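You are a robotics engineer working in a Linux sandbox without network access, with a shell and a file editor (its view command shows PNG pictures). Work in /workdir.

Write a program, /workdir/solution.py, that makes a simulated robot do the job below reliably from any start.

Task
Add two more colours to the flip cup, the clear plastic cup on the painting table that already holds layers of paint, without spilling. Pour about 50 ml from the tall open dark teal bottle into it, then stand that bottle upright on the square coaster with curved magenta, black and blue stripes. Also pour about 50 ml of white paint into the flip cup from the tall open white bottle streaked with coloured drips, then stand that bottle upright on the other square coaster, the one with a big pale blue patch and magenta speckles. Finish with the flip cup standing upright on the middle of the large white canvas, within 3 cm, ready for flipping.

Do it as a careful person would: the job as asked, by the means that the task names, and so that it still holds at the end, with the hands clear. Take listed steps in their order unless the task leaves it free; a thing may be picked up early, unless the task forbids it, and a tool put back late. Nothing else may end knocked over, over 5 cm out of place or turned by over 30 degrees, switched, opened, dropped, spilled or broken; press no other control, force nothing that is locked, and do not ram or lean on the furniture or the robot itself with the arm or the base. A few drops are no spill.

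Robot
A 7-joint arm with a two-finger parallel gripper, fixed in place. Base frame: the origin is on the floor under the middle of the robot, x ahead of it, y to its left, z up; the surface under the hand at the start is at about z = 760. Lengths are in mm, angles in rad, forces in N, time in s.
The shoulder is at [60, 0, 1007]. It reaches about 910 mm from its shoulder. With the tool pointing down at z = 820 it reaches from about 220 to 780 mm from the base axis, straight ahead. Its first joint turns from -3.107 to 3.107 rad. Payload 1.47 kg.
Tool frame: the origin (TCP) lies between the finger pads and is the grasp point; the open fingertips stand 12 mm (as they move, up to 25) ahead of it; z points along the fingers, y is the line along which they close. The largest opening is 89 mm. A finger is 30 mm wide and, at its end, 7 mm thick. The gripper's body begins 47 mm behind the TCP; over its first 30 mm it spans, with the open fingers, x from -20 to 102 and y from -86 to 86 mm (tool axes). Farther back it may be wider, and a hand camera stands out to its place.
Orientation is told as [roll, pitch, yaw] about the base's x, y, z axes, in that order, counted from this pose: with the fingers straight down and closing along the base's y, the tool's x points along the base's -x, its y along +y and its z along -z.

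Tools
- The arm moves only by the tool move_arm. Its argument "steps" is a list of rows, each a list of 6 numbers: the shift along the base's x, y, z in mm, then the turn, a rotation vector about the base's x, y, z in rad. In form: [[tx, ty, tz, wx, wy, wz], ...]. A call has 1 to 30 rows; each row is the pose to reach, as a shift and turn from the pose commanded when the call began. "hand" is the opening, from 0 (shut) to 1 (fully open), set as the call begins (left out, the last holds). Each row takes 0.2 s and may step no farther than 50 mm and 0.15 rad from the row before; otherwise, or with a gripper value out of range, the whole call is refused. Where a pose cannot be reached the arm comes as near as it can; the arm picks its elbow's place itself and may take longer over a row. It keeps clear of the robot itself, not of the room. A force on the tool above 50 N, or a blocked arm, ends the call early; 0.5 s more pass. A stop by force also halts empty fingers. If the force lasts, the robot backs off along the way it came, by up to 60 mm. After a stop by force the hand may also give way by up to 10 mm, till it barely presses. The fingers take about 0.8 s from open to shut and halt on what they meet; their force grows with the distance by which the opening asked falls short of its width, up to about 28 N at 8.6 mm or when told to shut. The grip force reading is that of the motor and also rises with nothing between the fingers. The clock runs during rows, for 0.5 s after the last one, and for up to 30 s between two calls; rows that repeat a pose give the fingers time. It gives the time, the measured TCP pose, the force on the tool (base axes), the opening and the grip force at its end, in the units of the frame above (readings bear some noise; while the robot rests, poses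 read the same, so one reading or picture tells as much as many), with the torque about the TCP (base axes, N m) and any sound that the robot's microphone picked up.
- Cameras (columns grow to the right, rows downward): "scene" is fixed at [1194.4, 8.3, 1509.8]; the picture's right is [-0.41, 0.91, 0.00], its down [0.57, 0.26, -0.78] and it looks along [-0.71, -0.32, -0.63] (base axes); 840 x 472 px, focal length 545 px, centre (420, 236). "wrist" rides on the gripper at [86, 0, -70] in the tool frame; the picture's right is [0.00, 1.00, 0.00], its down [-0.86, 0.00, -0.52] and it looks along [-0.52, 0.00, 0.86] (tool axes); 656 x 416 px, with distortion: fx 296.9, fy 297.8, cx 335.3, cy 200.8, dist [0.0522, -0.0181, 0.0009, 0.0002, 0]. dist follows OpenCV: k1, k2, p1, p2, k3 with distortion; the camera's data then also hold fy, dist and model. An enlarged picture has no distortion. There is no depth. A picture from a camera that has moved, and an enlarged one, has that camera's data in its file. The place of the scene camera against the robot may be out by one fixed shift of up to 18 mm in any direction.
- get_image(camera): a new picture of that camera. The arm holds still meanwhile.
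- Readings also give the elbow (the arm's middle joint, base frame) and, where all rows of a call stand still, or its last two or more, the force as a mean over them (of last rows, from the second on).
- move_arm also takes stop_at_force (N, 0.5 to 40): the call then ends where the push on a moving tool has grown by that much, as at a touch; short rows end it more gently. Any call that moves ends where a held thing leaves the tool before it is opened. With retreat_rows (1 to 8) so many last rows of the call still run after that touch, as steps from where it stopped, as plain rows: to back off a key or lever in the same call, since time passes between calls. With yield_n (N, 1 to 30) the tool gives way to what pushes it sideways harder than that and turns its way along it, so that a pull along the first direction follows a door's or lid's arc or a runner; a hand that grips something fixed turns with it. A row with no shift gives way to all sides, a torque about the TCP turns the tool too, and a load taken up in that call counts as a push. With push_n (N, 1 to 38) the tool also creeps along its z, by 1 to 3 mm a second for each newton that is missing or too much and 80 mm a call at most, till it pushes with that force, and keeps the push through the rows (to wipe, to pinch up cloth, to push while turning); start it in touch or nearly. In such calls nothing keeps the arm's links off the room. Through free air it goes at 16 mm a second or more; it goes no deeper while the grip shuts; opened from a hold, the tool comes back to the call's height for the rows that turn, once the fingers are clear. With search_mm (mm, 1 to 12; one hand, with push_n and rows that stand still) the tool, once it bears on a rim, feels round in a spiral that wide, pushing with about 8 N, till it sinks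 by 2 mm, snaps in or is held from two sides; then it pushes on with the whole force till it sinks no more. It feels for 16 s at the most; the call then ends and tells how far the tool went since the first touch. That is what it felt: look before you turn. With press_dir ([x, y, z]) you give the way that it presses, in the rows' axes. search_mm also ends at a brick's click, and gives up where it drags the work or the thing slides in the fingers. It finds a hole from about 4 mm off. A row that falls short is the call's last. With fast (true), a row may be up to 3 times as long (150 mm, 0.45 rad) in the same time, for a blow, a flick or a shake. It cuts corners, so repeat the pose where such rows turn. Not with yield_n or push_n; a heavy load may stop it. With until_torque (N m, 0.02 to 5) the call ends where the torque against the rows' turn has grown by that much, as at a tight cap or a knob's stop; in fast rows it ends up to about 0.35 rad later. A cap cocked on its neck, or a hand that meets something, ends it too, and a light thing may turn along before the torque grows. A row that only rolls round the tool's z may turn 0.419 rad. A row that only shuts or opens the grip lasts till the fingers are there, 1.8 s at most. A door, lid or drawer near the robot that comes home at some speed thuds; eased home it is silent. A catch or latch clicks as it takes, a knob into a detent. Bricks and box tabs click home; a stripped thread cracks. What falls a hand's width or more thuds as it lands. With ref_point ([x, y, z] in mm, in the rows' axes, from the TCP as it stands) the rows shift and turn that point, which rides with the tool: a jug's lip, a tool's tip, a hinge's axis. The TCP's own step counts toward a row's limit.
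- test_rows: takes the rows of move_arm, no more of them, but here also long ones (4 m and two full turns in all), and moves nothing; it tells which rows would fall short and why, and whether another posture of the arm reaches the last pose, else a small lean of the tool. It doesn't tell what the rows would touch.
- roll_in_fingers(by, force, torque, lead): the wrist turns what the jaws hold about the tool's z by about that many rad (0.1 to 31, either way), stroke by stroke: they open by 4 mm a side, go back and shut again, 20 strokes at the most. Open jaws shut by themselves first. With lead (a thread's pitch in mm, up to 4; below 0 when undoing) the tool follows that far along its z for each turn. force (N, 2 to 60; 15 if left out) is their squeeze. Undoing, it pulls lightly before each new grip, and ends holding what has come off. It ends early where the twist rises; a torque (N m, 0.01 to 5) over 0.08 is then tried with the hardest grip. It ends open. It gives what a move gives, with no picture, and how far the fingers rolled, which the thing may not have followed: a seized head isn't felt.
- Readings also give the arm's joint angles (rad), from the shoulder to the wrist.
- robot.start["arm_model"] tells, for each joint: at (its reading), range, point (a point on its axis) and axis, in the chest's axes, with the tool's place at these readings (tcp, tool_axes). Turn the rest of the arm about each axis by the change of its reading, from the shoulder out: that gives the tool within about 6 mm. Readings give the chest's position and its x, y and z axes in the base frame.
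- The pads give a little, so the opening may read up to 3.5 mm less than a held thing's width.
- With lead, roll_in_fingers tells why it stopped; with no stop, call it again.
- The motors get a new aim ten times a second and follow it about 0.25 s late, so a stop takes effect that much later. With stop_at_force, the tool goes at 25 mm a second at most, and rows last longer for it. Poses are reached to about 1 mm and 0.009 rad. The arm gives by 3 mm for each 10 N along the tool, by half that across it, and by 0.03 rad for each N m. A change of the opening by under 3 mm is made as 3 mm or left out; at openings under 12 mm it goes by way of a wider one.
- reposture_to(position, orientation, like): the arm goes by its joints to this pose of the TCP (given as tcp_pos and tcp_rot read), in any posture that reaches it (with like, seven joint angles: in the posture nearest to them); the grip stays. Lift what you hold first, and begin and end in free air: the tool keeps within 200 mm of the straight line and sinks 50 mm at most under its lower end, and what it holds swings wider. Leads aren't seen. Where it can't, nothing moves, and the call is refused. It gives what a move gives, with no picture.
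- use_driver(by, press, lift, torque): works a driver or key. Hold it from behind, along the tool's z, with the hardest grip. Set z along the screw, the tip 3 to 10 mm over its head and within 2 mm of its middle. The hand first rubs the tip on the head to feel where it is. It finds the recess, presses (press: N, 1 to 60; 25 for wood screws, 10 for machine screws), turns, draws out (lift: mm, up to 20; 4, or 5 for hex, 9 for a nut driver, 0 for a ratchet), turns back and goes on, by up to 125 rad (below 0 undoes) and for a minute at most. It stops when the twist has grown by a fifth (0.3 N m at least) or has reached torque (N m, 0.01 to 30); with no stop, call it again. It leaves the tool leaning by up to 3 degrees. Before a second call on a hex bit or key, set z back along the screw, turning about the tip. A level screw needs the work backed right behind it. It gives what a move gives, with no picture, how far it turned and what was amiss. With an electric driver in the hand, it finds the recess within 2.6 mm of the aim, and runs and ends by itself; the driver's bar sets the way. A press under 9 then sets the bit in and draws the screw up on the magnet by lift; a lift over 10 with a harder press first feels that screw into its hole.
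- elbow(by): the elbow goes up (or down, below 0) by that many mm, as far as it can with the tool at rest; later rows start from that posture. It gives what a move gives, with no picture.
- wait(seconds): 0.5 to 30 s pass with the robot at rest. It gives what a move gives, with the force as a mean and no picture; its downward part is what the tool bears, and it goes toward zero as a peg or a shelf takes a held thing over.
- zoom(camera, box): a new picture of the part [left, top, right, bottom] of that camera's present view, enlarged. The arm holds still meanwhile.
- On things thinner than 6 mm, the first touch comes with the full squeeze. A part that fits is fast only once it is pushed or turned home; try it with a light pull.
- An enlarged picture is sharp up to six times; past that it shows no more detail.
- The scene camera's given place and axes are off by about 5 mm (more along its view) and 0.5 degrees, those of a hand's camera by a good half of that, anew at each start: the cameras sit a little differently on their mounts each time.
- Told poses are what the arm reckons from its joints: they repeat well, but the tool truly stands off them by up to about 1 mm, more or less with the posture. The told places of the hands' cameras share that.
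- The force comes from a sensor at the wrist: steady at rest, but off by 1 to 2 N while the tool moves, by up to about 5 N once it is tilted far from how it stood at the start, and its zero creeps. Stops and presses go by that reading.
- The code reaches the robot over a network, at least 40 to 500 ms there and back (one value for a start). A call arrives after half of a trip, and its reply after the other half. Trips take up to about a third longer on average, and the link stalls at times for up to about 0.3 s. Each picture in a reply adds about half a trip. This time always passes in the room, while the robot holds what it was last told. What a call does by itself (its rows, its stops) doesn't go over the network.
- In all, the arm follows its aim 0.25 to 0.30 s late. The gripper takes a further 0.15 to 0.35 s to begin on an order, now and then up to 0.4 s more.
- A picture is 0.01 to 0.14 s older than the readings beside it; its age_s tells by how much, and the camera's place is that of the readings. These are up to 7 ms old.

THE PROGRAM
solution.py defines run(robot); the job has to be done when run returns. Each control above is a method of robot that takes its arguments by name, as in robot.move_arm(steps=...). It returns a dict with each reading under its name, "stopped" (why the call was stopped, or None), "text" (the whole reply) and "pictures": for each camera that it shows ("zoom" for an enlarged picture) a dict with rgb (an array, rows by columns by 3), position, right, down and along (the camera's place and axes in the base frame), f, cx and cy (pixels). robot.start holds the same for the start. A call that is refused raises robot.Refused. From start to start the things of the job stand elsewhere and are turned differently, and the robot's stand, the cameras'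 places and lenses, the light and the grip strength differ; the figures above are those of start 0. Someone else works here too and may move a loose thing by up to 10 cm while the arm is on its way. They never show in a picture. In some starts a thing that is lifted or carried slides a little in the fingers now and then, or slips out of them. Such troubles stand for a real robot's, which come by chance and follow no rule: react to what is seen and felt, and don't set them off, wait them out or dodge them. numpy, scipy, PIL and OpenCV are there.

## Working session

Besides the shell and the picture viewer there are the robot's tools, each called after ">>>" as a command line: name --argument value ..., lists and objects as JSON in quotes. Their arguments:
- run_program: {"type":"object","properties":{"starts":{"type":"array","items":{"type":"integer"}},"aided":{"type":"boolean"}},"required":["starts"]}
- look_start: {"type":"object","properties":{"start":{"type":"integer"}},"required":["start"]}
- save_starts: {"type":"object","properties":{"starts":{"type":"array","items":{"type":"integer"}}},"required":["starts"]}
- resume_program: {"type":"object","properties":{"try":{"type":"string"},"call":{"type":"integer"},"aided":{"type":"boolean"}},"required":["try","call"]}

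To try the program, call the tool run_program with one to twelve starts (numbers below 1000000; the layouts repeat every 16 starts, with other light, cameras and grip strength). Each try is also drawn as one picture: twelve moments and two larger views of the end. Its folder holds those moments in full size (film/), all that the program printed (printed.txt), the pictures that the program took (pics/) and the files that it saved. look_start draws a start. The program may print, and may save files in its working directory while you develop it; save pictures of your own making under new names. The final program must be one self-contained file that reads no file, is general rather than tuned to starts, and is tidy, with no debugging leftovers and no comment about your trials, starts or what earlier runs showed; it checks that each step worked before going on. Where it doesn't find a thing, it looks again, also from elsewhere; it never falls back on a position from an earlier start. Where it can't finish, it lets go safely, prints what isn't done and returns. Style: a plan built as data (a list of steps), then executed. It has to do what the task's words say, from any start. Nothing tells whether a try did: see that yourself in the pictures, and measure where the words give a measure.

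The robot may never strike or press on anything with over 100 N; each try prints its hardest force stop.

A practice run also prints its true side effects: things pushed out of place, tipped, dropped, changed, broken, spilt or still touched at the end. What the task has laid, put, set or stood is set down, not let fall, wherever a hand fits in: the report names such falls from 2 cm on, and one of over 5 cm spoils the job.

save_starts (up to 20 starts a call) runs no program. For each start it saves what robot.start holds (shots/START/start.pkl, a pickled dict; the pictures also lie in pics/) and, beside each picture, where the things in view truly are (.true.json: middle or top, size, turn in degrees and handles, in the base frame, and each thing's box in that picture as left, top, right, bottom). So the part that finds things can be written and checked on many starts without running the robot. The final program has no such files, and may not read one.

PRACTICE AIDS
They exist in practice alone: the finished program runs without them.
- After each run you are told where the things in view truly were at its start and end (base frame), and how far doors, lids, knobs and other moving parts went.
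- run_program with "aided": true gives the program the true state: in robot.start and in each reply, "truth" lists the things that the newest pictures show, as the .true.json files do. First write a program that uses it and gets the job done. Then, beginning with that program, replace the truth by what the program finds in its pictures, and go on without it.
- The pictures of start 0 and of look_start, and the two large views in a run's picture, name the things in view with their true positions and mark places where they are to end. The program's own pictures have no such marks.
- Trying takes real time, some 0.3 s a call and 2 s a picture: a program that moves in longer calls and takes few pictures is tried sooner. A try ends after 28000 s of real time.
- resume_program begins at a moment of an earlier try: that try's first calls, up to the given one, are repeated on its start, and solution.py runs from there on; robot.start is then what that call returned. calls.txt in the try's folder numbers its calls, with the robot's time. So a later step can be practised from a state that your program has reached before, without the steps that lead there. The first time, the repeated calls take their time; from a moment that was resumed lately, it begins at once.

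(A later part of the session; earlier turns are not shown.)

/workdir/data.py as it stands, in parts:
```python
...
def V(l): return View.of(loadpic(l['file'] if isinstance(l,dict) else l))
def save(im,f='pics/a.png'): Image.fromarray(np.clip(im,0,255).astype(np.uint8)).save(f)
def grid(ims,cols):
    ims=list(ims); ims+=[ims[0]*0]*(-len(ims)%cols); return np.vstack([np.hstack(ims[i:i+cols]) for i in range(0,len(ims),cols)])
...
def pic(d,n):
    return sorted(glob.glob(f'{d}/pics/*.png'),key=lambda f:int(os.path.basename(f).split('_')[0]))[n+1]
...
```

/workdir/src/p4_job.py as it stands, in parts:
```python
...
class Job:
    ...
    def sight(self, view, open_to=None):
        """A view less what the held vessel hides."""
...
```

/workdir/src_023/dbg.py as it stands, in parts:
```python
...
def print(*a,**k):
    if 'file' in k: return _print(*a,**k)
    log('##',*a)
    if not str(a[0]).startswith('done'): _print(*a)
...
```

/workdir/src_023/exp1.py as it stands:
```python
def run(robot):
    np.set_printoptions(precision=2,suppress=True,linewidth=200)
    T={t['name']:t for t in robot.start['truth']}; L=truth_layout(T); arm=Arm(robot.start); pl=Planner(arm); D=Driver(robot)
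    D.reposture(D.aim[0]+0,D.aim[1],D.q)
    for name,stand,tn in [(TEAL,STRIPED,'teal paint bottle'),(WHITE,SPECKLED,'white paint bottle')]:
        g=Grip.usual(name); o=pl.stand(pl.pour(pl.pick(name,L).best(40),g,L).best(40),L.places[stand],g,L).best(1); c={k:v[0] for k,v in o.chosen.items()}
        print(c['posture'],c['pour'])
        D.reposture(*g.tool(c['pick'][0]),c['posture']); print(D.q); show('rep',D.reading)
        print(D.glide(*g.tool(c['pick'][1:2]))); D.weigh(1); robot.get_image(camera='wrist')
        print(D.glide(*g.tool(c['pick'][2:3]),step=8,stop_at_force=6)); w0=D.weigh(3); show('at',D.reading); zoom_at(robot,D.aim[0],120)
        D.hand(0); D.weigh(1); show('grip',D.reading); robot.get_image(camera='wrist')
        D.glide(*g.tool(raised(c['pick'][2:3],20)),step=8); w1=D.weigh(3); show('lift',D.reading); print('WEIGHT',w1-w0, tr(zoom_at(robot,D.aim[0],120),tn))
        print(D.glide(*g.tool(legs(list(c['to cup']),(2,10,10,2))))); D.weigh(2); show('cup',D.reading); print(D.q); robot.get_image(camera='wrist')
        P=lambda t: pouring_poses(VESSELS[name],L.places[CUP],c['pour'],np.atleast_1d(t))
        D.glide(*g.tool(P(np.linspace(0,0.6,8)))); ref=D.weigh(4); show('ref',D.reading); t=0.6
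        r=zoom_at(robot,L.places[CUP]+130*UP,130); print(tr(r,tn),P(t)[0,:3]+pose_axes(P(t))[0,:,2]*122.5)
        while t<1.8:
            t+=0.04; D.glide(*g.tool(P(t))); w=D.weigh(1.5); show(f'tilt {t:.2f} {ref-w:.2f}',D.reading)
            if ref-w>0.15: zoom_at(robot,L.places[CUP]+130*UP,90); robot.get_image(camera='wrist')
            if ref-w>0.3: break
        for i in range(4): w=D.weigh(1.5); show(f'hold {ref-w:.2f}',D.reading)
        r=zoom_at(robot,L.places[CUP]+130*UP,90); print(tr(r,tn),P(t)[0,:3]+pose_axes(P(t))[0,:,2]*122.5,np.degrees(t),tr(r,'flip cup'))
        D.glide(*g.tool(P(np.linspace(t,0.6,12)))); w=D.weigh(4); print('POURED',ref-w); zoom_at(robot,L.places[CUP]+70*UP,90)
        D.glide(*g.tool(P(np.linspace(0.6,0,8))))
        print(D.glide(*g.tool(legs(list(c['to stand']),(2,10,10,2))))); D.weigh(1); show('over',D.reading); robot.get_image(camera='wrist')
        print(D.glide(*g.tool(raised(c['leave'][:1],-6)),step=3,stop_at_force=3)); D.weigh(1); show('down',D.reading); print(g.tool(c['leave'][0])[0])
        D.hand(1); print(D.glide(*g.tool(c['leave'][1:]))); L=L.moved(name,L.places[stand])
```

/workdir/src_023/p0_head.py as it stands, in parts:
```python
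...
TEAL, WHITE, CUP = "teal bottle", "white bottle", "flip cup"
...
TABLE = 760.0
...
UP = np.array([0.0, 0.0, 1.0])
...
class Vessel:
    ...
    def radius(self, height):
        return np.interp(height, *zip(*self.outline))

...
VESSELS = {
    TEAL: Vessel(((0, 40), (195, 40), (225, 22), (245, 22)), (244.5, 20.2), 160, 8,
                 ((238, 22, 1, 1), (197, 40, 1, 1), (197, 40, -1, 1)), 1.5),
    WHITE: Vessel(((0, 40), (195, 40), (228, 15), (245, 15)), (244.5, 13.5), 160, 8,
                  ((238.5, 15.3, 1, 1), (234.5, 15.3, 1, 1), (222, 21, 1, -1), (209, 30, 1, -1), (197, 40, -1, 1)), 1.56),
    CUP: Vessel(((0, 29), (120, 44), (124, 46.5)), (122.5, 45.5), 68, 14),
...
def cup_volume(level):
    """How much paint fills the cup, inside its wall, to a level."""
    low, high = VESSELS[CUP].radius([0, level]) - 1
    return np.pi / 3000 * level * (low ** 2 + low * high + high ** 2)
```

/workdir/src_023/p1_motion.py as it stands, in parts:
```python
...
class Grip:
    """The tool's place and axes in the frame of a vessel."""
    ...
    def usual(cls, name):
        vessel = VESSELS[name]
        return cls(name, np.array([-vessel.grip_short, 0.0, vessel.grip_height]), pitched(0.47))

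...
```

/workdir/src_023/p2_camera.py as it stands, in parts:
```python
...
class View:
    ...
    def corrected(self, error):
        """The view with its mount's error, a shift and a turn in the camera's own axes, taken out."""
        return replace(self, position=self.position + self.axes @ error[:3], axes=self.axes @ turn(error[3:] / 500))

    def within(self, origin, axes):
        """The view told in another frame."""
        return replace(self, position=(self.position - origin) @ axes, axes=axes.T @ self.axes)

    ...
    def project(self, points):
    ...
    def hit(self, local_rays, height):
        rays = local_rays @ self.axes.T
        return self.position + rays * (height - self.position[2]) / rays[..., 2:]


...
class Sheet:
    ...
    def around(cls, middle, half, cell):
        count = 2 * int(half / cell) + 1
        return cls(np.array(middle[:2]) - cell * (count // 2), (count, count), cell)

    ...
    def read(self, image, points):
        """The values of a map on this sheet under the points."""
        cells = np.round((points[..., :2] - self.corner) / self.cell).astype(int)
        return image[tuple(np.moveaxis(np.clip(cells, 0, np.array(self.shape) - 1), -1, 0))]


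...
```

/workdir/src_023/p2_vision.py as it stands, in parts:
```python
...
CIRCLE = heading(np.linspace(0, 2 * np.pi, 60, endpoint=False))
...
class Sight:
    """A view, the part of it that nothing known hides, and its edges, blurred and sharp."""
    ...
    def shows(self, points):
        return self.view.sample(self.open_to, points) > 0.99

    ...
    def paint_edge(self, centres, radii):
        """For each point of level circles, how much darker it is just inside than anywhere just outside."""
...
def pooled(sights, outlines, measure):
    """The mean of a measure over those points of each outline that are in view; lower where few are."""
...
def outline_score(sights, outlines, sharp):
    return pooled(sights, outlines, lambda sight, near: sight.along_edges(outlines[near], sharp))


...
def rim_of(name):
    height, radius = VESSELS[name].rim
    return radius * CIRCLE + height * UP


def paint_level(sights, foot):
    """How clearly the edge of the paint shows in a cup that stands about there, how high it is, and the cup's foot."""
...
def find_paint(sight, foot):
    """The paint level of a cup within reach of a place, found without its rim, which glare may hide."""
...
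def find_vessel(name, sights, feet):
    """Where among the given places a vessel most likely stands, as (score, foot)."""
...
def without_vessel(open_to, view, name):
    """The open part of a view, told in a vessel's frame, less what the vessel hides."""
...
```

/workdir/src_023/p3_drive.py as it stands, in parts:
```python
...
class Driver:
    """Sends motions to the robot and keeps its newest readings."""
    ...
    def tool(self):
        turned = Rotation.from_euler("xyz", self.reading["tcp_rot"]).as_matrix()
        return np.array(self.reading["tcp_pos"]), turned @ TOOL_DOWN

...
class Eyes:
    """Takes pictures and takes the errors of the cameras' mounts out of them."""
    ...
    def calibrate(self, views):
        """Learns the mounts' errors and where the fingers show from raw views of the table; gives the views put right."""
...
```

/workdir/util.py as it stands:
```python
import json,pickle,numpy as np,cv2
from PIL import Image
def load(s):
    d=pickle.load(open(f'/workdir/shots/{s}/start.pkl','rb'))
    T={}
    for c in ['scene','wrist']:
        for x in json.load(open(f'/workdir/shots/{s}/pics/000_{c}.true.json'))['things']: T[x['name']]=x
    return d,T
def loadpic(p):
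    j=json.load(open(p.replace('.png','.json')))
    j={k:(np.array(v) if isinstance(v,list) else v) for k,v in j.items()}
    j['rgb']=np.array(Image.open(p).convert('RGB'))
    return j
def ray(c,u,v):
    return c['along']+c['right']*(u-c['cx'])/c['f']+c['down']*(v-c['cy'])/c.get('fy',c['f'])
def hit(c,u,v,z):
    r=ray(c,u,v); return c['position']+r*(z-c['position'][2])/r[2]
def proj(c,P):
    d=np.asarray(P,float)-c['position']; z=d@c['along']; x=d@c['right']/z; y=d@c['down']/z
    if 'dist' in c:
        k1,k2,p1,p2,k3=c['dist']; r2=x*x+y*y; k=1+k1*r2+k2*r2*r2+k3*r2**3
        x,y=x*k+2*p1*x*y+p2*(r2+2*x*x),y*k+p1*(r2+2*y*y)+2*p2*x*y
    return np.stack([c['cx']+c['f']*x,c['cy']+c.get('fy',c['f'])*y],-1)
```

View /workdir/pics/f7.png

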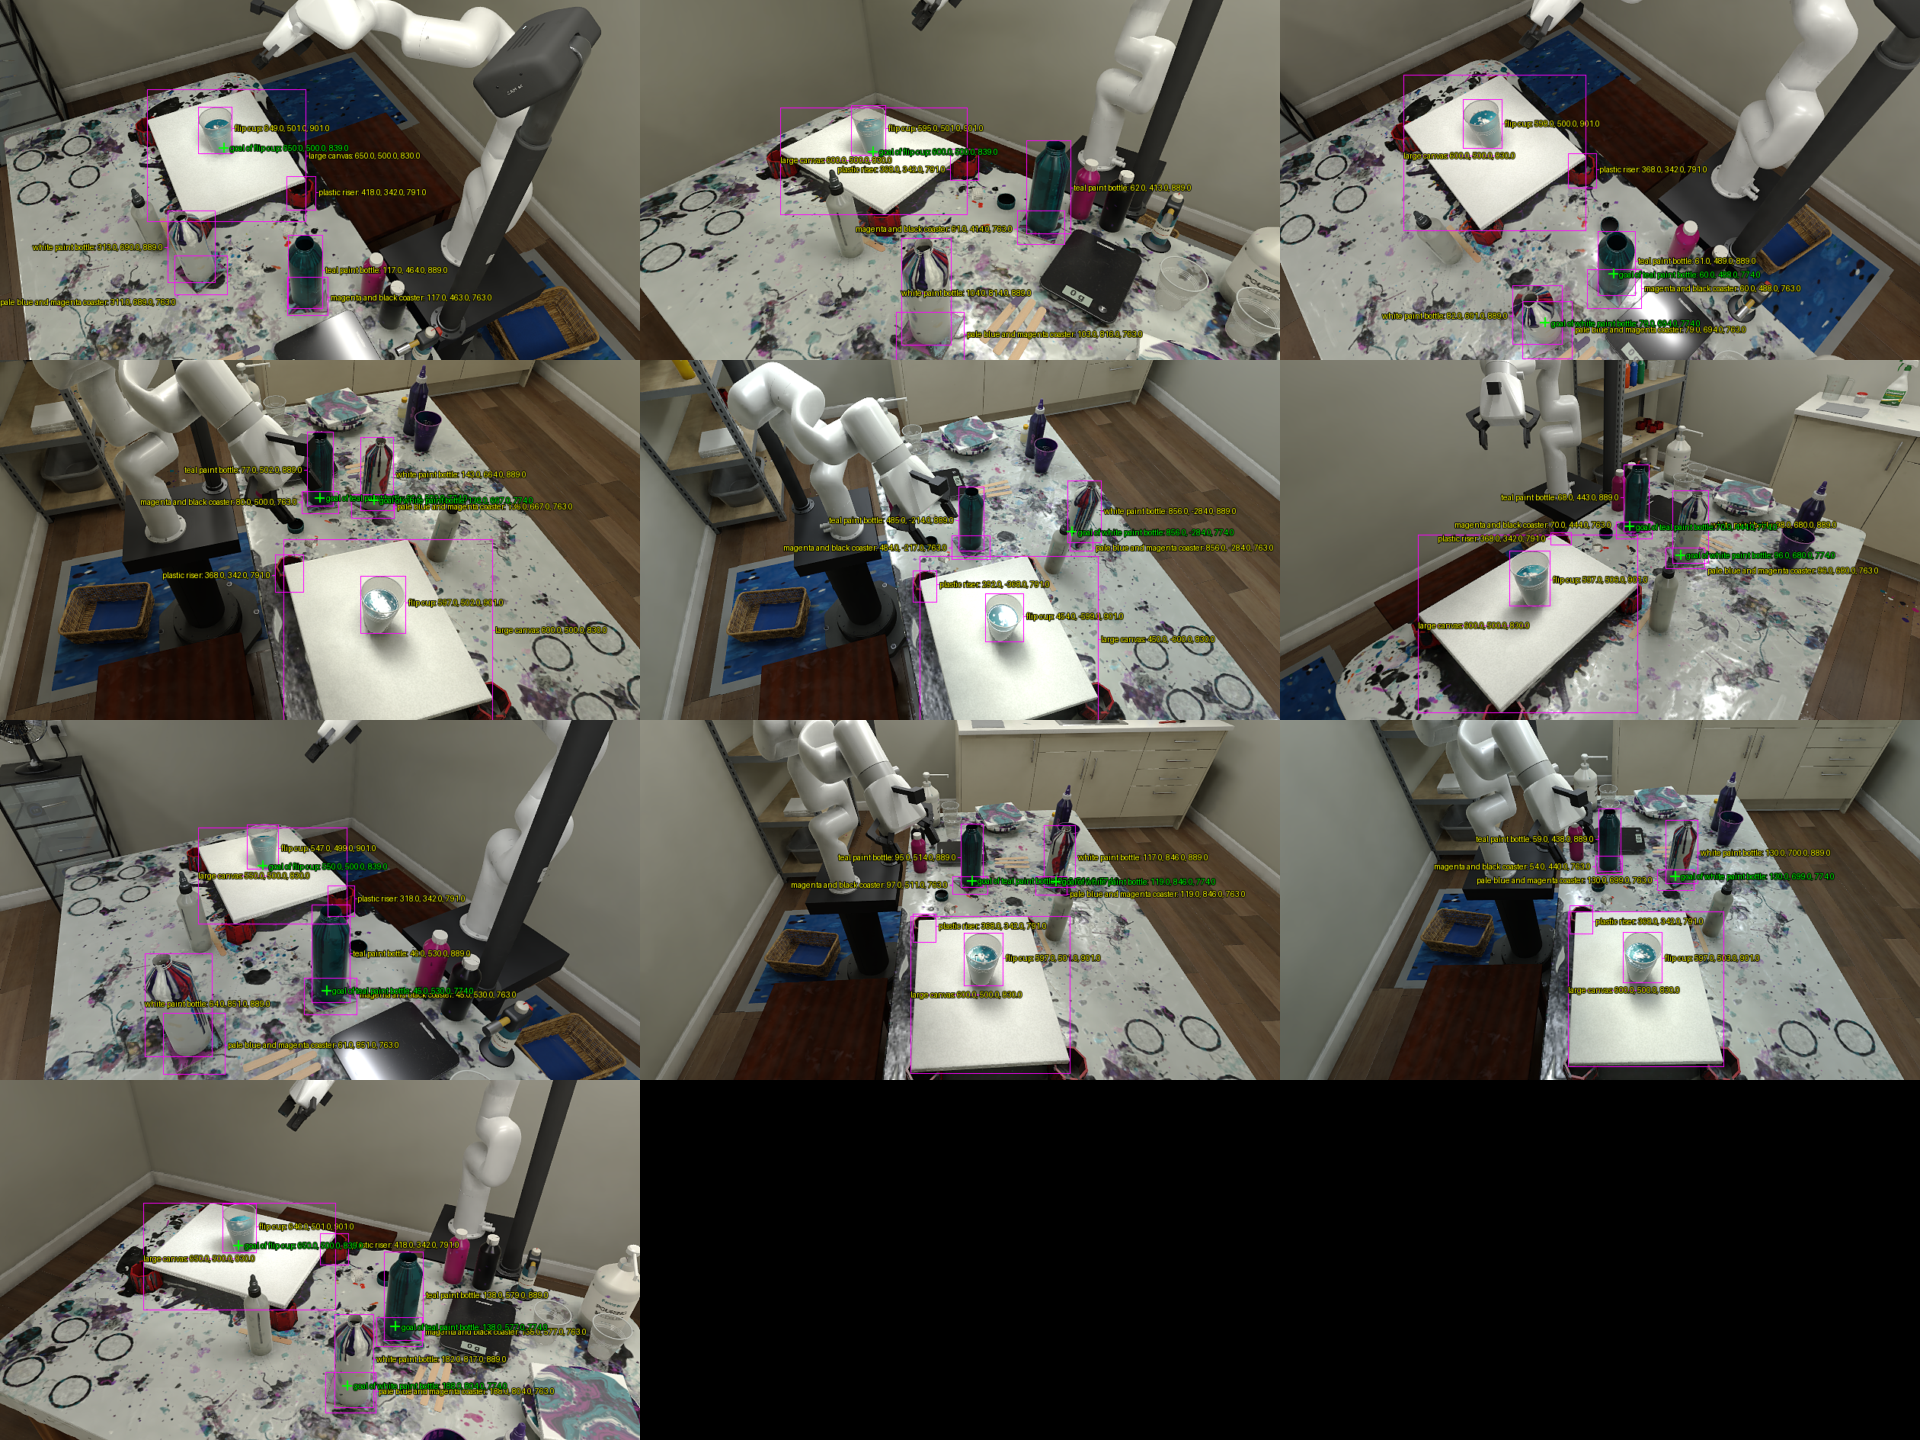

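```bash
cd /workdir; for s in 85 87 91; do echo == $s; awk '{printf "%s:%s:%s ", $1,$2,substr($4,1,3)}' runs/023_start$s/calls.txt | cut -d' ' -f$( [ $s = 85 ] && echo 262-325 || ([ $s = 87 ] && echo 186-250 || echo 105-170) ) | fold -w 230; echo; done
```

```text
== 85
262:561.1:zoo 263:567.5:rep 264:570.0:mov 265:570.1:get 266:573.2:mov 267:573.3:get 268:576.4:mov 269:576.5:get 270:580.3:mov 271:580.5:get 272:583.9:mov 273:584.0:get 274:588.4:mov 275:590.1:wai 276:592.9:mov 277:595.0:mov 278:59
5.1:get 279:597.0:mov 280:598.6:wai 281:598.8:get 282:599.1:get 283:599.5:zoo 284:600.0:zoo 285:600.5:zoo 286:609.2:mov 287:609.3:get 288:609.7:zoo 289:614.4:mov 290:614.5:get 291:615.0:zoo 292:618.4:mov 293:621.7:mov 294:622.9:mo
v 295:625.5:mov 296:627.4:mov 297:627.5:get 298:629.9:mov 299:630.0:get 300:633.3:zoo 301:637.2:mov 302:639.6:mov 303:641.5:rep 304:643.9:rep 305:644.0:get 306:646.5:mov 307:646.8:get 308:648.7:rep 309:650.3:rep 310:650.4:get 311:
652.1:mov 312:652.2:get 313:654.2:rep 314:655.8:rep 315:655.9:get 316:657.6:mov 317:657.8:get 318:660.3:rep 319:660.4:get 320:662.1:mov 321:662.2:get 322:664.5:rep 323:664.6:get 324:666.4:mov 325:666.5:get

== 87
186:392.7:zoo 187:401.1:mov 188:403.8:wai 189:407.3:mov 190:411.0:wai 191:411.2:get 192:411.7:zoo 193:416.0:mov 194:416.2:get 195:416.7:zoo 196:424.2:mov 197:426.9:wai 198:430.7:mov 199:434.4:wai 200:434.6:get 201:435.1:zoo 202:43
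9.2:mov 203:439.4:get 204:439.9:zoo 205:448.3:mov 206:451.0:wai 207:454.7:mov 208:458.4:wai 209:458.6:get 210:459.1:zoo 211:462.5:mov 212:462.7:get 213:463.2:zoo 214:464.0:zoo 215:466.1:zoo 216:475.4:mov 217:475.6:get 218:476.4:zo
o 219:482.5:mov 220:482.7:get 221:483.3:zoo 222:488.3:mov 223:492.1:mov 224:493.5:mov 225:496.0:mov 226:498.0:mov 227:498.2:get 228:500.5:mov 229:500.7:get 230:501.5:zoo 231:508.2:mov 232:510.3:rep 233:511.9:rep 234:512.1:get 235:
514.0:mov 236:514.2:get 237:516.4:rep 238:518.1:rep 239:518.3:get 240:520.1:mov 241:520.4:get 242:522.3:rep 243:524.0:rep 244:524.2:get 245:526.0:mov 246:526.2:get 247:528.5:rep 248:528.7:get 249:530.6:mov 250:530.8:get

== 91
105:178.9:mov 106:179.0:get 107:180.9:mov 108:180.9:get 109:183.8:mov 110:185.3:wai 111:188.1:mov 112:188.4:get 113:190.2:mov 114:191.8:wai 115:191.9:get 116:192.2:get 117:192.5:zoo 118:193.0:zoo 119:213.4:mov 120:216.2:mov 121:21
9.7:wai 122:219.8:get 123:220.2:zoo 124:223.6:mov 125:223.7:get 126:224.1:zoo 127:232.5:mov 128:235.0:wai 129:238.2:mov 130:241.8:wai 131:241.8:get 132:242.2:zoo 133:245.8:mov 134:245.9:get 135:246.3:zoo 136:254.3:mov 137:256.9:wa
i 138:260.1:mov 139:263.6:wai 140:263.7:get 141:264.1:zoo 142:267.6:mov 143:267.6:get 144:268.0:zoo 145:275.9:mov 146:278.5:wai 147:281.9:mov 148:285.4:wai 149:285.5:get 150:285.7:zoo 151:289.4:mov 152:289.5:get 153:289.7:zoo 154:
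297.0:mov 155:299.6:wai 156:303.1:mov 157:306.7:wai 158:306.7:get 159:307.1:zoo 160:310.1:mov 161:310.1:get 162:310.4:zoo 163:310.8:zoo 164:312.1:zoo 165:320.7:mov 166:320.8:get 167:321.0:zoo 168:325.6:mov 169:325.6:get 170:325.9:
zoo
```

```bash
cd /workdir; cat > t41.py <<'EOF'
exec(open('data.py').read())
def at(d,call): return sum(l.split()[3] in('get_image','zoom') for l in open(d+'/calls.txt') if l[0].isdigit() and int(l.split()[0])<=call)
ims=[]
for s,cs in ((85,(278,281,290,297)),(87,(214,218,221,230)),(87,(217,220,227,229))):
    d=f'runs/023_start{s}'
    for c in cs:
        im=cv2.resize(V(pic(d,at(d,c))).image,(480,304),interpolation=cv2.INTER_AREA); cv2.putText(im,f'{s} call {c}',(5,20),0,.6,(255,255,0),2); ims.append(im)
save(grid(ims,4),'pics/f8.png')
EOF
python t41.py
```

```text
(no output)
```

View /workdir/pics/f8.png

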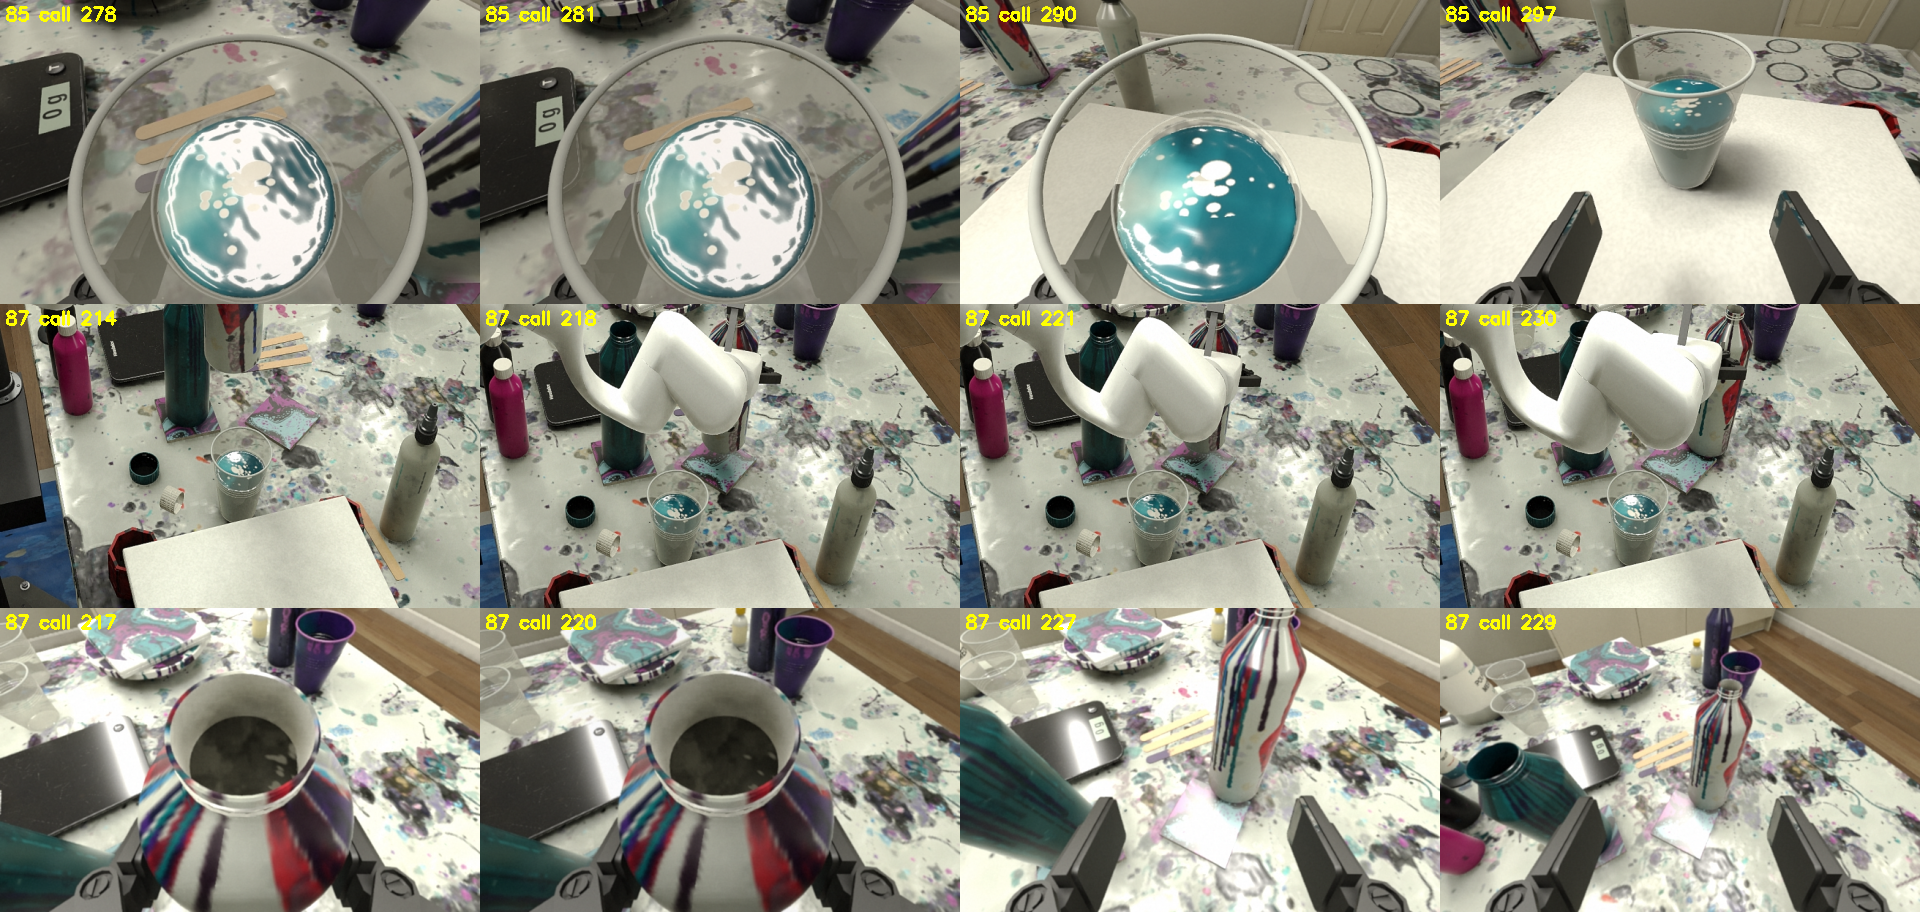

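```bash
cd /workdir; cat > t42.py <<'EOF'
import sys
exec(open('data.py').read()); exec(open('src/p3_drive.py').read())
def at(d,call): return sum(l.split()[3] in('get_image','zoom') for l in open(d+'/calls.txt') if l[0].isdigit() and int(l.split()[0])<=call)
for d in sys.argv[1:]:
    n=int(d.split('start')[1])%16; start=pickle.load(open(f'shots/{n}/start.pkl','rb'))
    for c in ('scene','wrist'): start['pictures'][c]=loadpic(f'{d}/pics/000_{c}.png')
    class R: pass
    R.start=start; e=Eyes(R,Driver(R).tool()); e.calibrate([V(pic(d,k)) for k in range(1,25)]); m=e.mount.corrected(e.errors['wrist'])
    L=[l.split() for l in open(d+'/calls.txt') if l[0].isdigit()]; name=None; lastt=-99; out=[]; foot=None
    for i in range(2,len(L)):
        if [l[3] for l in L[i-2:i+1]]!=['wait','get_image','zoom']: continue
        t=float(L[i][1]); new=t-lastt>50; lastt=t
        if new: name=WHITE if name else TEAL; out.append('\n%s %s'%(d[-2:],name[:5]))
        k=at(d,int(L[i][0])); w,v=(V(pic(d,j)).corrected(e.errors['wrist']) for j in (k-1,k))
        ax=w.axes@m.axes.T; pos=w.position-ax@m.position; g=Grip.usual(name); fr=ax@g.axes.T
        S=lambda v,o: Sight(v,without_vessel(o,v.within(pos-fr@g.offset,fr),name))
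        s=S(v,np.ones(v.pixels.shape[:2],np.float32))
        if new:
            lip=pos-fr@g.offset+fr@(0,0,245); f0=np.append(lip[:2],TABLE)
            foot=max((paint_level([s],find_paint(S(w,e.past_fingers),f)[2]) for f in [f0,np.append(v.hit(UP,TABLE+85)[:2],TABLE)]),key=lambda r:r[0])[2]
        for _ in range(2): sc,lv,foot=paint_level([s],foot)
        secs='' if new else ' <%.1fs> '%(float(L[i-5][1])-float(L[i-6][1]))
        out.append('%s %.1f(%.2f)'%(secs,cup_volume(lv),sc))
    print(''.join(out),flush=True)
EOF
(timeout 280 python t42.py runs/023_start{84,85,86,87,88} > /tmp/a1.txt 2>&1 &); timeout 280 python t42.py runs/023_start{91,89,90,92,97}; sleep 8; cat /tmp/a1.txt; grep -h -E "GAIN|DOSE" runs/015*/log.txt | awk '/DOSE/{d=$4" t"$6" s"$8} /GAIN/{print d, "gain",$4,"aim",$6,"tot",$8}' | head -90 | paste - - -
```

```text
91 teal  165.0(0.07) <8.4s>  168.4(0.08) <8.0s>  117.2(0.00) <7.9s>  117.2(0.00) <7.3s>  117.2(0.00)
91 white 129.6(0.13) <7.8s>  156.8(0.13) <8.0s>  185.8(0.13)

89 teal  198.9(0.67) <8.5s>  205.3(0.67) <8.0s>  226.0(0.62) <7.5s>  242.6(0.64) <6.6s>  253.5(0.64)
89 white 248.7(0.58) <7.4s>  253.5(0.53) <8.2s>  268.6(0.54) <7.6s>  297.9(0.45)

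90 teal  117.2(0.00) <8.3s>  117.2(0.00) <8.7s>  117.2(0.00) <8.0s>  117.2(0.00) <7.1s>  117.2(0.00)
90 white 117.2(0.00) <8.3s>  117.2(0.00) <8.4s>  117.2(0.00) <8.3s>  117.2(0.00) <8.5s>  117.2(0.00)

92 teal  287.7(0.13) <7.6s>  272.2(0.08) <7.9s>  234.9(0.08) <8.1s>  159.0(0.12) <7.1s>  122.7(0.11) <5.7s>  240.0(0.08)
92 white 117.2(0.00) <7.5s>  117.2(0.00) <8.5s>  117.2(0.00) <7.7s>  117.2(0.00) <5.9s>  117.2(0.00)

97 teal  160.1(0.08) <8.1s>  213.1(0.12) <7.7s>  259.2(0.12) <7.8s>  262.3(0.13) <6.4s>  285.8(0.10)
97 white 117.2(0.00) <8.1s>  117.2(0.00) <8.0s>  117.2(0.00) <8.2s>  117.2(0.00) <8.1s>  117.2(0.00) <7.3s>  117.2(0.00)

84 teal  192.9(0.71) <7.9s>  207.0(0.65) <8.4s>  226.4(0.71) <7.7s>  242.2(0.71)
84 white 241.3(0.71) <7.8s>  233.2(0.73) <7.7s>  258.8(0.63) <7.9s>  258.3(0.69) <7.5s>  273.5(0.60) <8.0s>  284.0(0.66)

85 teal  126.1(0.11) <7.8s>  141.7(0.12) <8.7s>  139.2(0.13)
85 white 128.2(0.14) <7.9s>  133.9(0.14) <7.4s>  158.2(0.15) <7.5s>  131.4(0.14) <7.4s>  154.2(0.14) <7.6s>  193.3(0.13)

86 teal  117.2(0.00) <7.6s>  117.2(0.00) <8.1s>  117.2(0.00) <8.3s>  117.2(0.00) <7.2s>  117.2(0.00)
86 white 117.2(0.00) <8.2s>  117.2(0.00) <8.0s>  117.2(0.00) <7.4s>  117.2(0.00) <6.7s>  117.2(0.00)

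87 teal  151.2(0.15) <7.7s>  402.0(0.07) <8.4s>  225.1(0.08) <8.4s>  365.4(0.05)
87 white 117.2(0.00) <8.4s>  117.2(0.00) <7.5s>  117.2(0.00) <8.4s>  117.2(0.00)

88 teal  196.1(0.60) <7.5s>  200.1(0.62) <8.3s>  217.2(0.60) <8.4s>  237.4(0.62)
88 white 240.9(0.69) <7.5s>  240.4(0.69) <7.7s>  265.0(0.57) <7.4s>  268.6(0.55)
teal t1.543 s4.6 gain 13.8 aim 11.5 tot 13.8	teal t1.568 s4.6 gain 26.1 aim 24.0 tot 39.9	teal t1.556 s4.0 gain 8.2 aim 10.1 tot 48.1
white t1.628 s4.6 gain -1.8 aim 11.5 tot -1.8	white t1.669 s4.6 gain 34.2 aim 11.5 tot 32.4	white t1.662 s4.6 gain 6.5 aim 14.6 tot 38.9
white t1.674 s4.3 gain 16.5 aim 10.7 tot 55.4	teal t1.526 s4.6 gain 4.1 aim 11.5 tot 4.1	teal t1.553 s4.6 gain 17.3 aim 15.6 tot 21.4
teal t1.568 s4.6 gain 21.7 aim 21.2 tot 43.1	teal t1.560 s2.7 gain 3.5 aim 6.9 tot 46.6	white t1.617 s4.6 gain 9.7 aim 11.5 tot 9.7
white t1.643 s4.6 gain 24.4 aim 21.2 tot 34.0	white t1.637 s4.6 gain 11.1 aim 13.6 tot 45.1	white t1.641 s1.9 gain 3.7 aim 4.9 tot 48.9
teal t1.520 s4.6 gain 11.8 aim 11.5 tot 11.8	teal t1.547 s4.6 gain 27.8 aim 23.3 tot 39.6	teal t1.534 s4.1 gain 2.6 aim 10.2 tot 42.2
teal t1.553 s3.1 gain 8.3 aim 7.8 tot 50.5	white t1.628 s4.6 gain -5.3 aim 11.5 tot -5.3	white t1.667 s4.6 gain 27.2 aim 11.5 tot 22.0
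white t1.675 s4.6 gain 13.8 aim 20.8 tot 35.8	white t1.678 s4.6 gain 7.9 aim 12.5 tot 43.7	white t1.687 s2.5 gain 0.5 aim 6.3 tot 44.2
white t1.704 s2.3 gain -0.9 aim 5.8 tot 43.2	white t1.725 s2.7 gain 0.5 aim 6.8 tot 43.7	white t1.744 s2.5 gain -0.0 aim 6.3 tot 43.7
white t1.767 s2.5 gain 0.0 aim 6.3 tot 43.7	white t1.790 s2.5 gain -2.8 aim 6.3 tot 40.9	white t1.627 s3.6 gain -0.5 aim 9.1 tot 40.4
white t1.660 s3.8 gain -0.0 aim 9.6 tot 40.4	white t1.696 s3.8 gain -0.5 aim 9.6 tot 39.9	white t1.731 s4.0 gain -1.4 aim 10.0 tot 38.5
white t1.767 s4.4 gain 0.5 aim 10.9 tot 39.0	white t1.799 s4.2 gain -0.5 aim 10.6 tot 38.5	white t1.627 s4.4 gain 0.5 aim 10.9 tot 39.0
white t1.659 s4.2 gain 0.5 aim 10.6 tot 39.5	white t1.690 s4.1 gain 0.0 aim 10.3 tot 39.5	white t1.728 s4.1 gain 0.0 aim 10.3 tot 39.5
white t1.766 s4.1 gain -0.9 aim 10.3 tot 38.5	white t1.804 s4.4 gain -0.5 aim 10.9 tot 38.1	white t1.628 s4.5 gain -0.5 aim 11.2 tot 37.6
white t1.668 s4.6 gain -0.5 aim 11.4 tot 37.1	white t1.711 s4.6 gain 0.5 aim 11.7 tot 37.6	white t1.745 s4.6 gain 4.7 aim 11.4 tot 42.3
white t1.761 s3.1 gain -3.8 aim 7.7 tot 38.5	white t1.788 s4.4 gain -0.5 aim 10.9 tot 38.1	white t1.628 s4.5 gain 0.5 aim 11.2 tot 38.5
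white t1.660 s4.4 gain -1.9 aim 10.9 tot 36.7	white t1.701 s4.6 gain -0.5 aim 12.0 tot 36.2	white t1.744 s4.6 gain 0.0 aim 12.3 tot 36.2
white t1.788 s4.6 gain 0.9 aim 12.3 tot 37.1	white t1.819 s4.6 gain 0.0 aim 11.7 tot 37.1	white t1.628 s4.6 gain -3.7 aim 11.7 tot 33.4
white t1.673 s4.6 gain -0.5 aim 14.0 tot 32.9	white t1.720 s4.6 gain 2.8 aim 14.2 tot 35.7	white t1.745 s4.6 gain -2.3 aim 12.6 tot 33.4
white t1.790 s4.6 gain 2.8 aim 14.0 tot 36.2	white t1.814 s4.6 gain -2.3 aim 12.3 tot 33.9	white t1.632 s4.6 gain 0.5 aim 13.7 tot 34.3
white t1.669 s4.6 gain -4.2 aim 13.4 tot 30.1	white t1.718 s4.6 gain 0.9 aim 15.9 tot 31.0	white t1.755 s4.6 gain -0.9 aim 15.4 tot 30.1
white t1.804 s4.6 gain 0.0 aim 15.9 tot 30.1	teal t1.487 s4.6 gain -5.6 aim 11.5 tot -5.6	teal t1.526 s4.6 gain 5.2 aim 11.5 tot -0.4
teal t1.542 s4.6 gain 0.4 aim 11.5 tot 0.0	teal t1.577 s4.6 gain 20.2 aim 11.5 tot 20.2	teal t1.592 s4.6 gain 24.4 aim 21.9 tot 44.6
teal t1.581 s2.2 gain 2.2 aim 5.4 tot 46.7	white t1.575 s4.6 gain -1.7 aim 11.5 tot -1.7	white t1.616 s4.6 gain 19.0 aim 11.5 tot 17.3
white t1.635 s4.6 gain 20.1 aim 23.6 tot 37.3	white t1.629 s4.6 gain 7.4 aim 11.6 tot 44.8	white t1.639 s2.1 gain 3.3 aim 5.2 tot 48.1
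teal t1.530 s4.6 gain 8.1 aim 11.5 tot 8.1	teal t1.556 s4.6 gain 17.5 aim 19.6 tot 25.6	teal t1.566 s4.6 gain 17.5 aim 18.6 tot 43.2
teal t1.562 s2.7 gain 6.5 aim 6.8 tot 49.7	white t1.551 s4.6 gain 3.5 aim 11.5 tot 3.5	white t1.579 s4.6 gain -1.8 aim 15.0 tot 1.7
white t1.623 s4.6 gain 26.8 aim 13.2 tot 28.6	white t1.624 s4.6 gain 13.3 aim 16.9 tot 41.9	white t1.625 s3.2 gain 9.8 aim 8.1 tot 51.7
teal t1.487 s4.6 gain 3.6 aim 11.5 tot 3.6	teal t1.514 s4.6 gain -3.2 aim 15.1 tot 0.4	teal t1.555 s4.6 gain 26.0 aim 11.9 tot 26.4
teal t1.559 s4.6 gain 14.1 aim 18.1 tot 40.5	teal t1.559 s3.8 gain 8.3 aim 9.5 tot 48.8	white t1.548 s4.6 gain -1.3 aim 11.5 tot -1.3
```

```bash
cd /workdir; cat > t43.py <<'EOF'
import sys
exec(open('data.py').read()); exec(open('src/p3_drive.py').read())
def setup(d):
    n=int(d.split('start')[1])%16; start=pickle.load(open(f'shots/{n}/start.pkl','rb'))
    for c in ('scene','wrist'): start['pictures'][c]=loadpic(f'{d}/pics/000_{c}.png')
    class R: pass
    R.start=start; e=Eyes(R,Driver(R).tool())
    if os.path.exists(d+'/cal.pkl'): e.errors,e.past_fingers=pickle.load(open(d+'/cal.pkl','rb'))
    else: e.calibrate([V(pic(d,k)) for k in range(1,25)]); pickle.dump((e.errors,e.past_fingers),open(d+'/cal.pkl','wb'))
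    L=[l.split() for l in open(d+'/calls.txt') if l[0].isdigit()]; k=0
    for l in L:
        k+=l[3] in('get_image','zoom'); l.append(k)
    looks=[i for i in range(2,len(L)) if [l[3] for l in L[i-2:i+1]]==['wait','get_image','zoom']]
    return e,L,looks
def level1(s,foot,h=np.arange(52,100,.1)):
    c=foot+h[:,None]*UP; r=VESSELS[CUP].radius(h); sc=pooled([s],c[:,None]+r[:,None,None]*CIRCLE,lambda sight,near:sight.paint_edge(c[near],r[near]))
    sc=ndimage.gaussian_filter1d(sc,3); return sc.max(),h[sc.argmax()]
if __name__=='__main__':
  for d in sys.argv[1:]:
    e,L,looks=setup(d); T=[float(L[i][1]) for i in looks]; j=int(np.argmax(np.diff(T)))
    sv=lambda i:V(pic(d,L[i][-1])).corrected(e.errors['scene'])
    isscene=lambda i:L[i][3]=='zoom' and np.linalg.norm(np.array(json.load(open(pic(d,L[i][-1])[:-3]+'json'))['position'])-e.whole_scene.position)<1
    i=next(i for i in range(looks[-1],len(L)) if isscene(i)); cands=[i for i in range(looks[-1],looks[-1]+9) if isscene(i)]+[looks[0]+3]
    best=(0,None)
    for i in cands:
        v=sv(i); sc,f=find_vessel(CUP,[Sight(v)],around(np.append(v.hit(UP,TABLE+99)[:2],TABLE),100 if i==cands[-1] else 12,2.5))
        if sc>best[0]: best=(sc,f)
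    foot=best[1]; pickle.dump(foot,open(d+'/foot.pkl','wb')); out={0:[],1:[],2:[]}; ims={}
    for i in range(55,len(L)):
        t=float(L[i][1]); ph=0 if t<T[0]+6 else 1 if T[j]<t<T[j+1]+6 else 2 if t>T[-1] else None
        if ph is None or not isscene(i): continue
        v=sv(i); s=Sight(v)
        if not s.shows((foot+rim_of(CUP))[None]).all(): continue
        rs=outline_score([s],(foot+rim_of(CUP))[None],True)[0]
        if rs<0.75*best[0] : continue
        sc,h=level1(s,foot)
        if sc>0.15: out[ph].append('%.0f(%.1f)'%(cup_volume(h),sc))
        u=v.project(foot+75*UP).astype(int)
        if rs>ims.get(ph,(0,))[0]: ims[ph]=(rs,cv2.getRectSubPix(v.pixels,(130,150),(float(u[0]),float(u[1]))))
    print(d[-2:],'%.2f'%best[0],foot[:2].round(),*[' '.join(out[p])+' ||' for p in range(3)],flush=True)
    pickle.dump(ims,open(d+'/ims.pkl','wb'))
EOF
(timeout 280 python t43.py runs/023_start{84,85,86,87,88} > /tmp/a1.txt 2>&1 &); timeout 280 python t43.py runs/023_start{91,89,90,92,97}; sleep 6; cat /tmp/a1.txt
```

```text
91 0.46 [288. 559.] 189(0.2) 191(0.2) 190(0.2) 191(0.2) 190(0.2) 191(0.2) 192(0.2) || 234(0.2) 232(0.2) 233(0.2) 233(0.2) 233(0.2) 233(0.2) 234(0.2) 234(0.2) 232(0.2) 234(0.2) 232(0.2) 232(0.2) || 290(0.2) 290(0.2) 290(0.2) 290(0.2) 290(0.2) 290(0.2) 289(0.2) 289(0.2) 289(0.2) ||
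89 0.24 [304. 467.]  ||  ||  ||
90 0.61 [200. 530.] 200(0.2) 199(0.3) 200(0.2) 200(0.3) 200(0.2) 200(0.2) || 250(0.3) 248(0.2) 248(0.2) 246(0.3) 247(0.2) 248(0.2) 247(0.2) 247(0.2) || 312(0.3) 312(0.3) 311(0.3) 311(0.3) ||
92 0.30 [286. 414.]  ||  ||  ||
97 0.20 [443. 449.]  ||  ||  ||
84 0.22 [295. 377.]  ||  ||  ||
85 0.20 [276. 473.]  ||  ||  ||
86 0.38 [363. 335.]  ||  ||  ||
87 0.46 [292. 531.] 203(0.3) 203(0.2) 203(0.2) 203(0.3) 203(0.2) 203(0.2) 203(0.2) 203(0.2) 203(0.2) || 248(0.2) 247(0.2) 248(0.2) 247(0.2) 247(0.2) 248(0.2) 248(0.2) 248(0.2) 248(0.2) 227(0.2) || 298(0.2) 297(0.2) 296(0.3) 296(0.2) 297(0.2) 297(0.2) 297(0.2) 297(0.2) 296(0.2) 297(0.2) ||
88 0.22 [ 483. -302.]  ||  ||  ||
```

```bash
cd /workdir; sed -i 's/,100 if i==cands\[-1\] else 12,2.5))/,220,3))/; s/+\[looks\[0\]+3\]$/[:2]/' t43.py; sed -i 's/ims\[ph\]=(rs,cv2.*$/ims[ph]=(rs,L[i][-1],h)/' t43.py
(timeout 280 python t43.py runs/023_start{84,85,86,87,88} > /tmp/a1.txt 2>&1 &); timeout 280 python t43.py runs/023_start{91,89,90,92,97} | cut -c1-330; sleep 3; cut -c1-330 /tmp/a1.txt
cat > t44.py <<'EOF'
exec(open('t43.py').read().split("if __name__")[0])
rows=[]
for s in sys.argv[1:]:
    d=f'runs/023_start{s}'; e,L,looks=setup(d); foot=pickle.load(open(d+'/foot.pkl','rb')); ims=pickle.load(open(d+'/ims.pkl','rb'))
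    for ph in range(3):
        if ph not in ims: rows.append(np.zeros((360,300,3))); continue
        _,k,h=ims[ph]; v=V(pic(d,k)).corrected(e.errors['scene']); u=v.project(foot+85*UP); sc=200/np.ptp(v.project(foot+rim_of(CUP))[:,0])*1.3
        M=np.array([[sc,0,150-sc*u[0]],[0,sc,180-sc*u[1]]]); im=cv2.warpAffine(v.pixels,M,(300,360),flags=cv2.INTER_CUBIC)
        for c,col in ((foot+rim_of(CUP),(255,0,0)),(foot+h*UP+VESSELS[CUP].radius(h)*CIRCLE,(255,255,0))):
            for p in (v.project(c)@M[:,:2].T+M[:,2])[::3]: cv2.circle(im,tuple(p.round().astype(int)),1,col,-1)
        cv2.putText(im,'%s %.0f'%(s,cup_volume(h)),(4,18),0,.6,(255,0,255),2); rows.append(im)
save(grid(rows,6),'pics/f9.png')
EOF
python t44.py 91 90 87 88 84 86
```

```text
91 0.63 [286. 557.] 192(0.2) 192(0.2) 192(0.2) 191(0.2) 192(0.2) 191(0.2) || 236(0.2) 236(0.2) 234(0.2) 235(0.2) 235(0.2) 235(0.2) 236(0.2) 236(0.2) 236(0.2) 236(0.2) 237(0.2) || 290(0.2) 289(0.2) 290(0.2) 290(0.2) 286(0.2) 285(0.2) 290(0.2) 288(0.2) 288(0.2) ||
89 0.28 [432. 326.]  ||  ||  ||
90 0.73 [204. 530.] 187(0.2) 186(0.3) 187(0.2) || 236(0.3) 236(0.2) 236(0.2) 236(0.2) 237(0.2) 236(0.2) 236(0.2) 236(0.2) || 296(0.2) 296(0.2) 294(0.2) 295(0.2) ||
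92 0.59 [198. 528.] 187(0.2) 192(0.2) 187(0.2) 192(0.2) 192(0.2) || 244(0.2) 232(0.3) 245(0.2) 245(0.2) 245(0.2) 245(0.2) 243(0.2) 243(0.3) 233(0.3) 232(0.2) 232(0.3) || 291(0.3) 293(0.2) 292(0.3) 292(0.3) 293(0.3) 292(0.3) 291(0.2) 292(0.3) 293(0.2) ||
97 0.71 [266. 518.] 196(0.2) 196(0.3) 196(0.2) 196(0.2) 196(0.2) || 246(0.2) 245(0.2) 245(0.2) 245(0.2) 244(0.2) 246(0.2) 244(0.2) 246(0.2) 245(0.2) || 301(0.2) 301(0.2) 300(0.2) 301(0.2) 300(0.2) ||
84 0.26 [309. 422.]  ||  ||  ||
85 0.79 [ 63. 695.] 197(0.2) 197(0.2) 197(0.2) 197(0.2) || 231(0.3) 232(0.3) 232(0.3) 232(0.3) 232(0.3) 231(0.3) 232(0.3) 231(0.3) || 289(0.2) 289(0.2) 289(0.2) 289(0.2) 289(0.2) 289(0.2) 288(0.2) ||
86 0.82 [214. 530.] 201(0.3) 201(0.3) 200(0.4) || 255(0.4) 252(0.4) 254(0.4) 254(0.4) 255(0.4) 254(0.4) 255(0.4) 254(0.4) || 307(0.4) 307(0.4) 307(0.4) 306(0.3) 305(0.3) 307(0.4) 307(0.4) 307(0.4) ||
87 0.75 [290. 531.] 194(0.3) 194(0.2) 194(0.2) 194(0.3) 194(0.2) 194(0.2) 194(0.2) 194(0.2) || 239(0.3) 238(0.3) 238(0.3) 238(0.2) 238(0.2) 238(0.2) 239(0.3) 238(0.2) 238(0.2) 237(0.2) || 287(0.3) 286(0.3) 287(0.2) 287(0.2) 287(0.2) 286(0.3) ||
88 0.66 [ 611. -106.] 183(0.2) || 228(0.2) 228(0.2) 228(0.2) 227(0.2) 227(0.2) 234(0.2) 228(0.2) 229(0.2) 235(0.2) 229(0.2) 229(0.2) || 265(0.3) 265(0.3) 265(0.3) 265(0.3) 265(0.3) 265(0.3) 265(0.3) 265(0.3) 266(0.3) ||
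```

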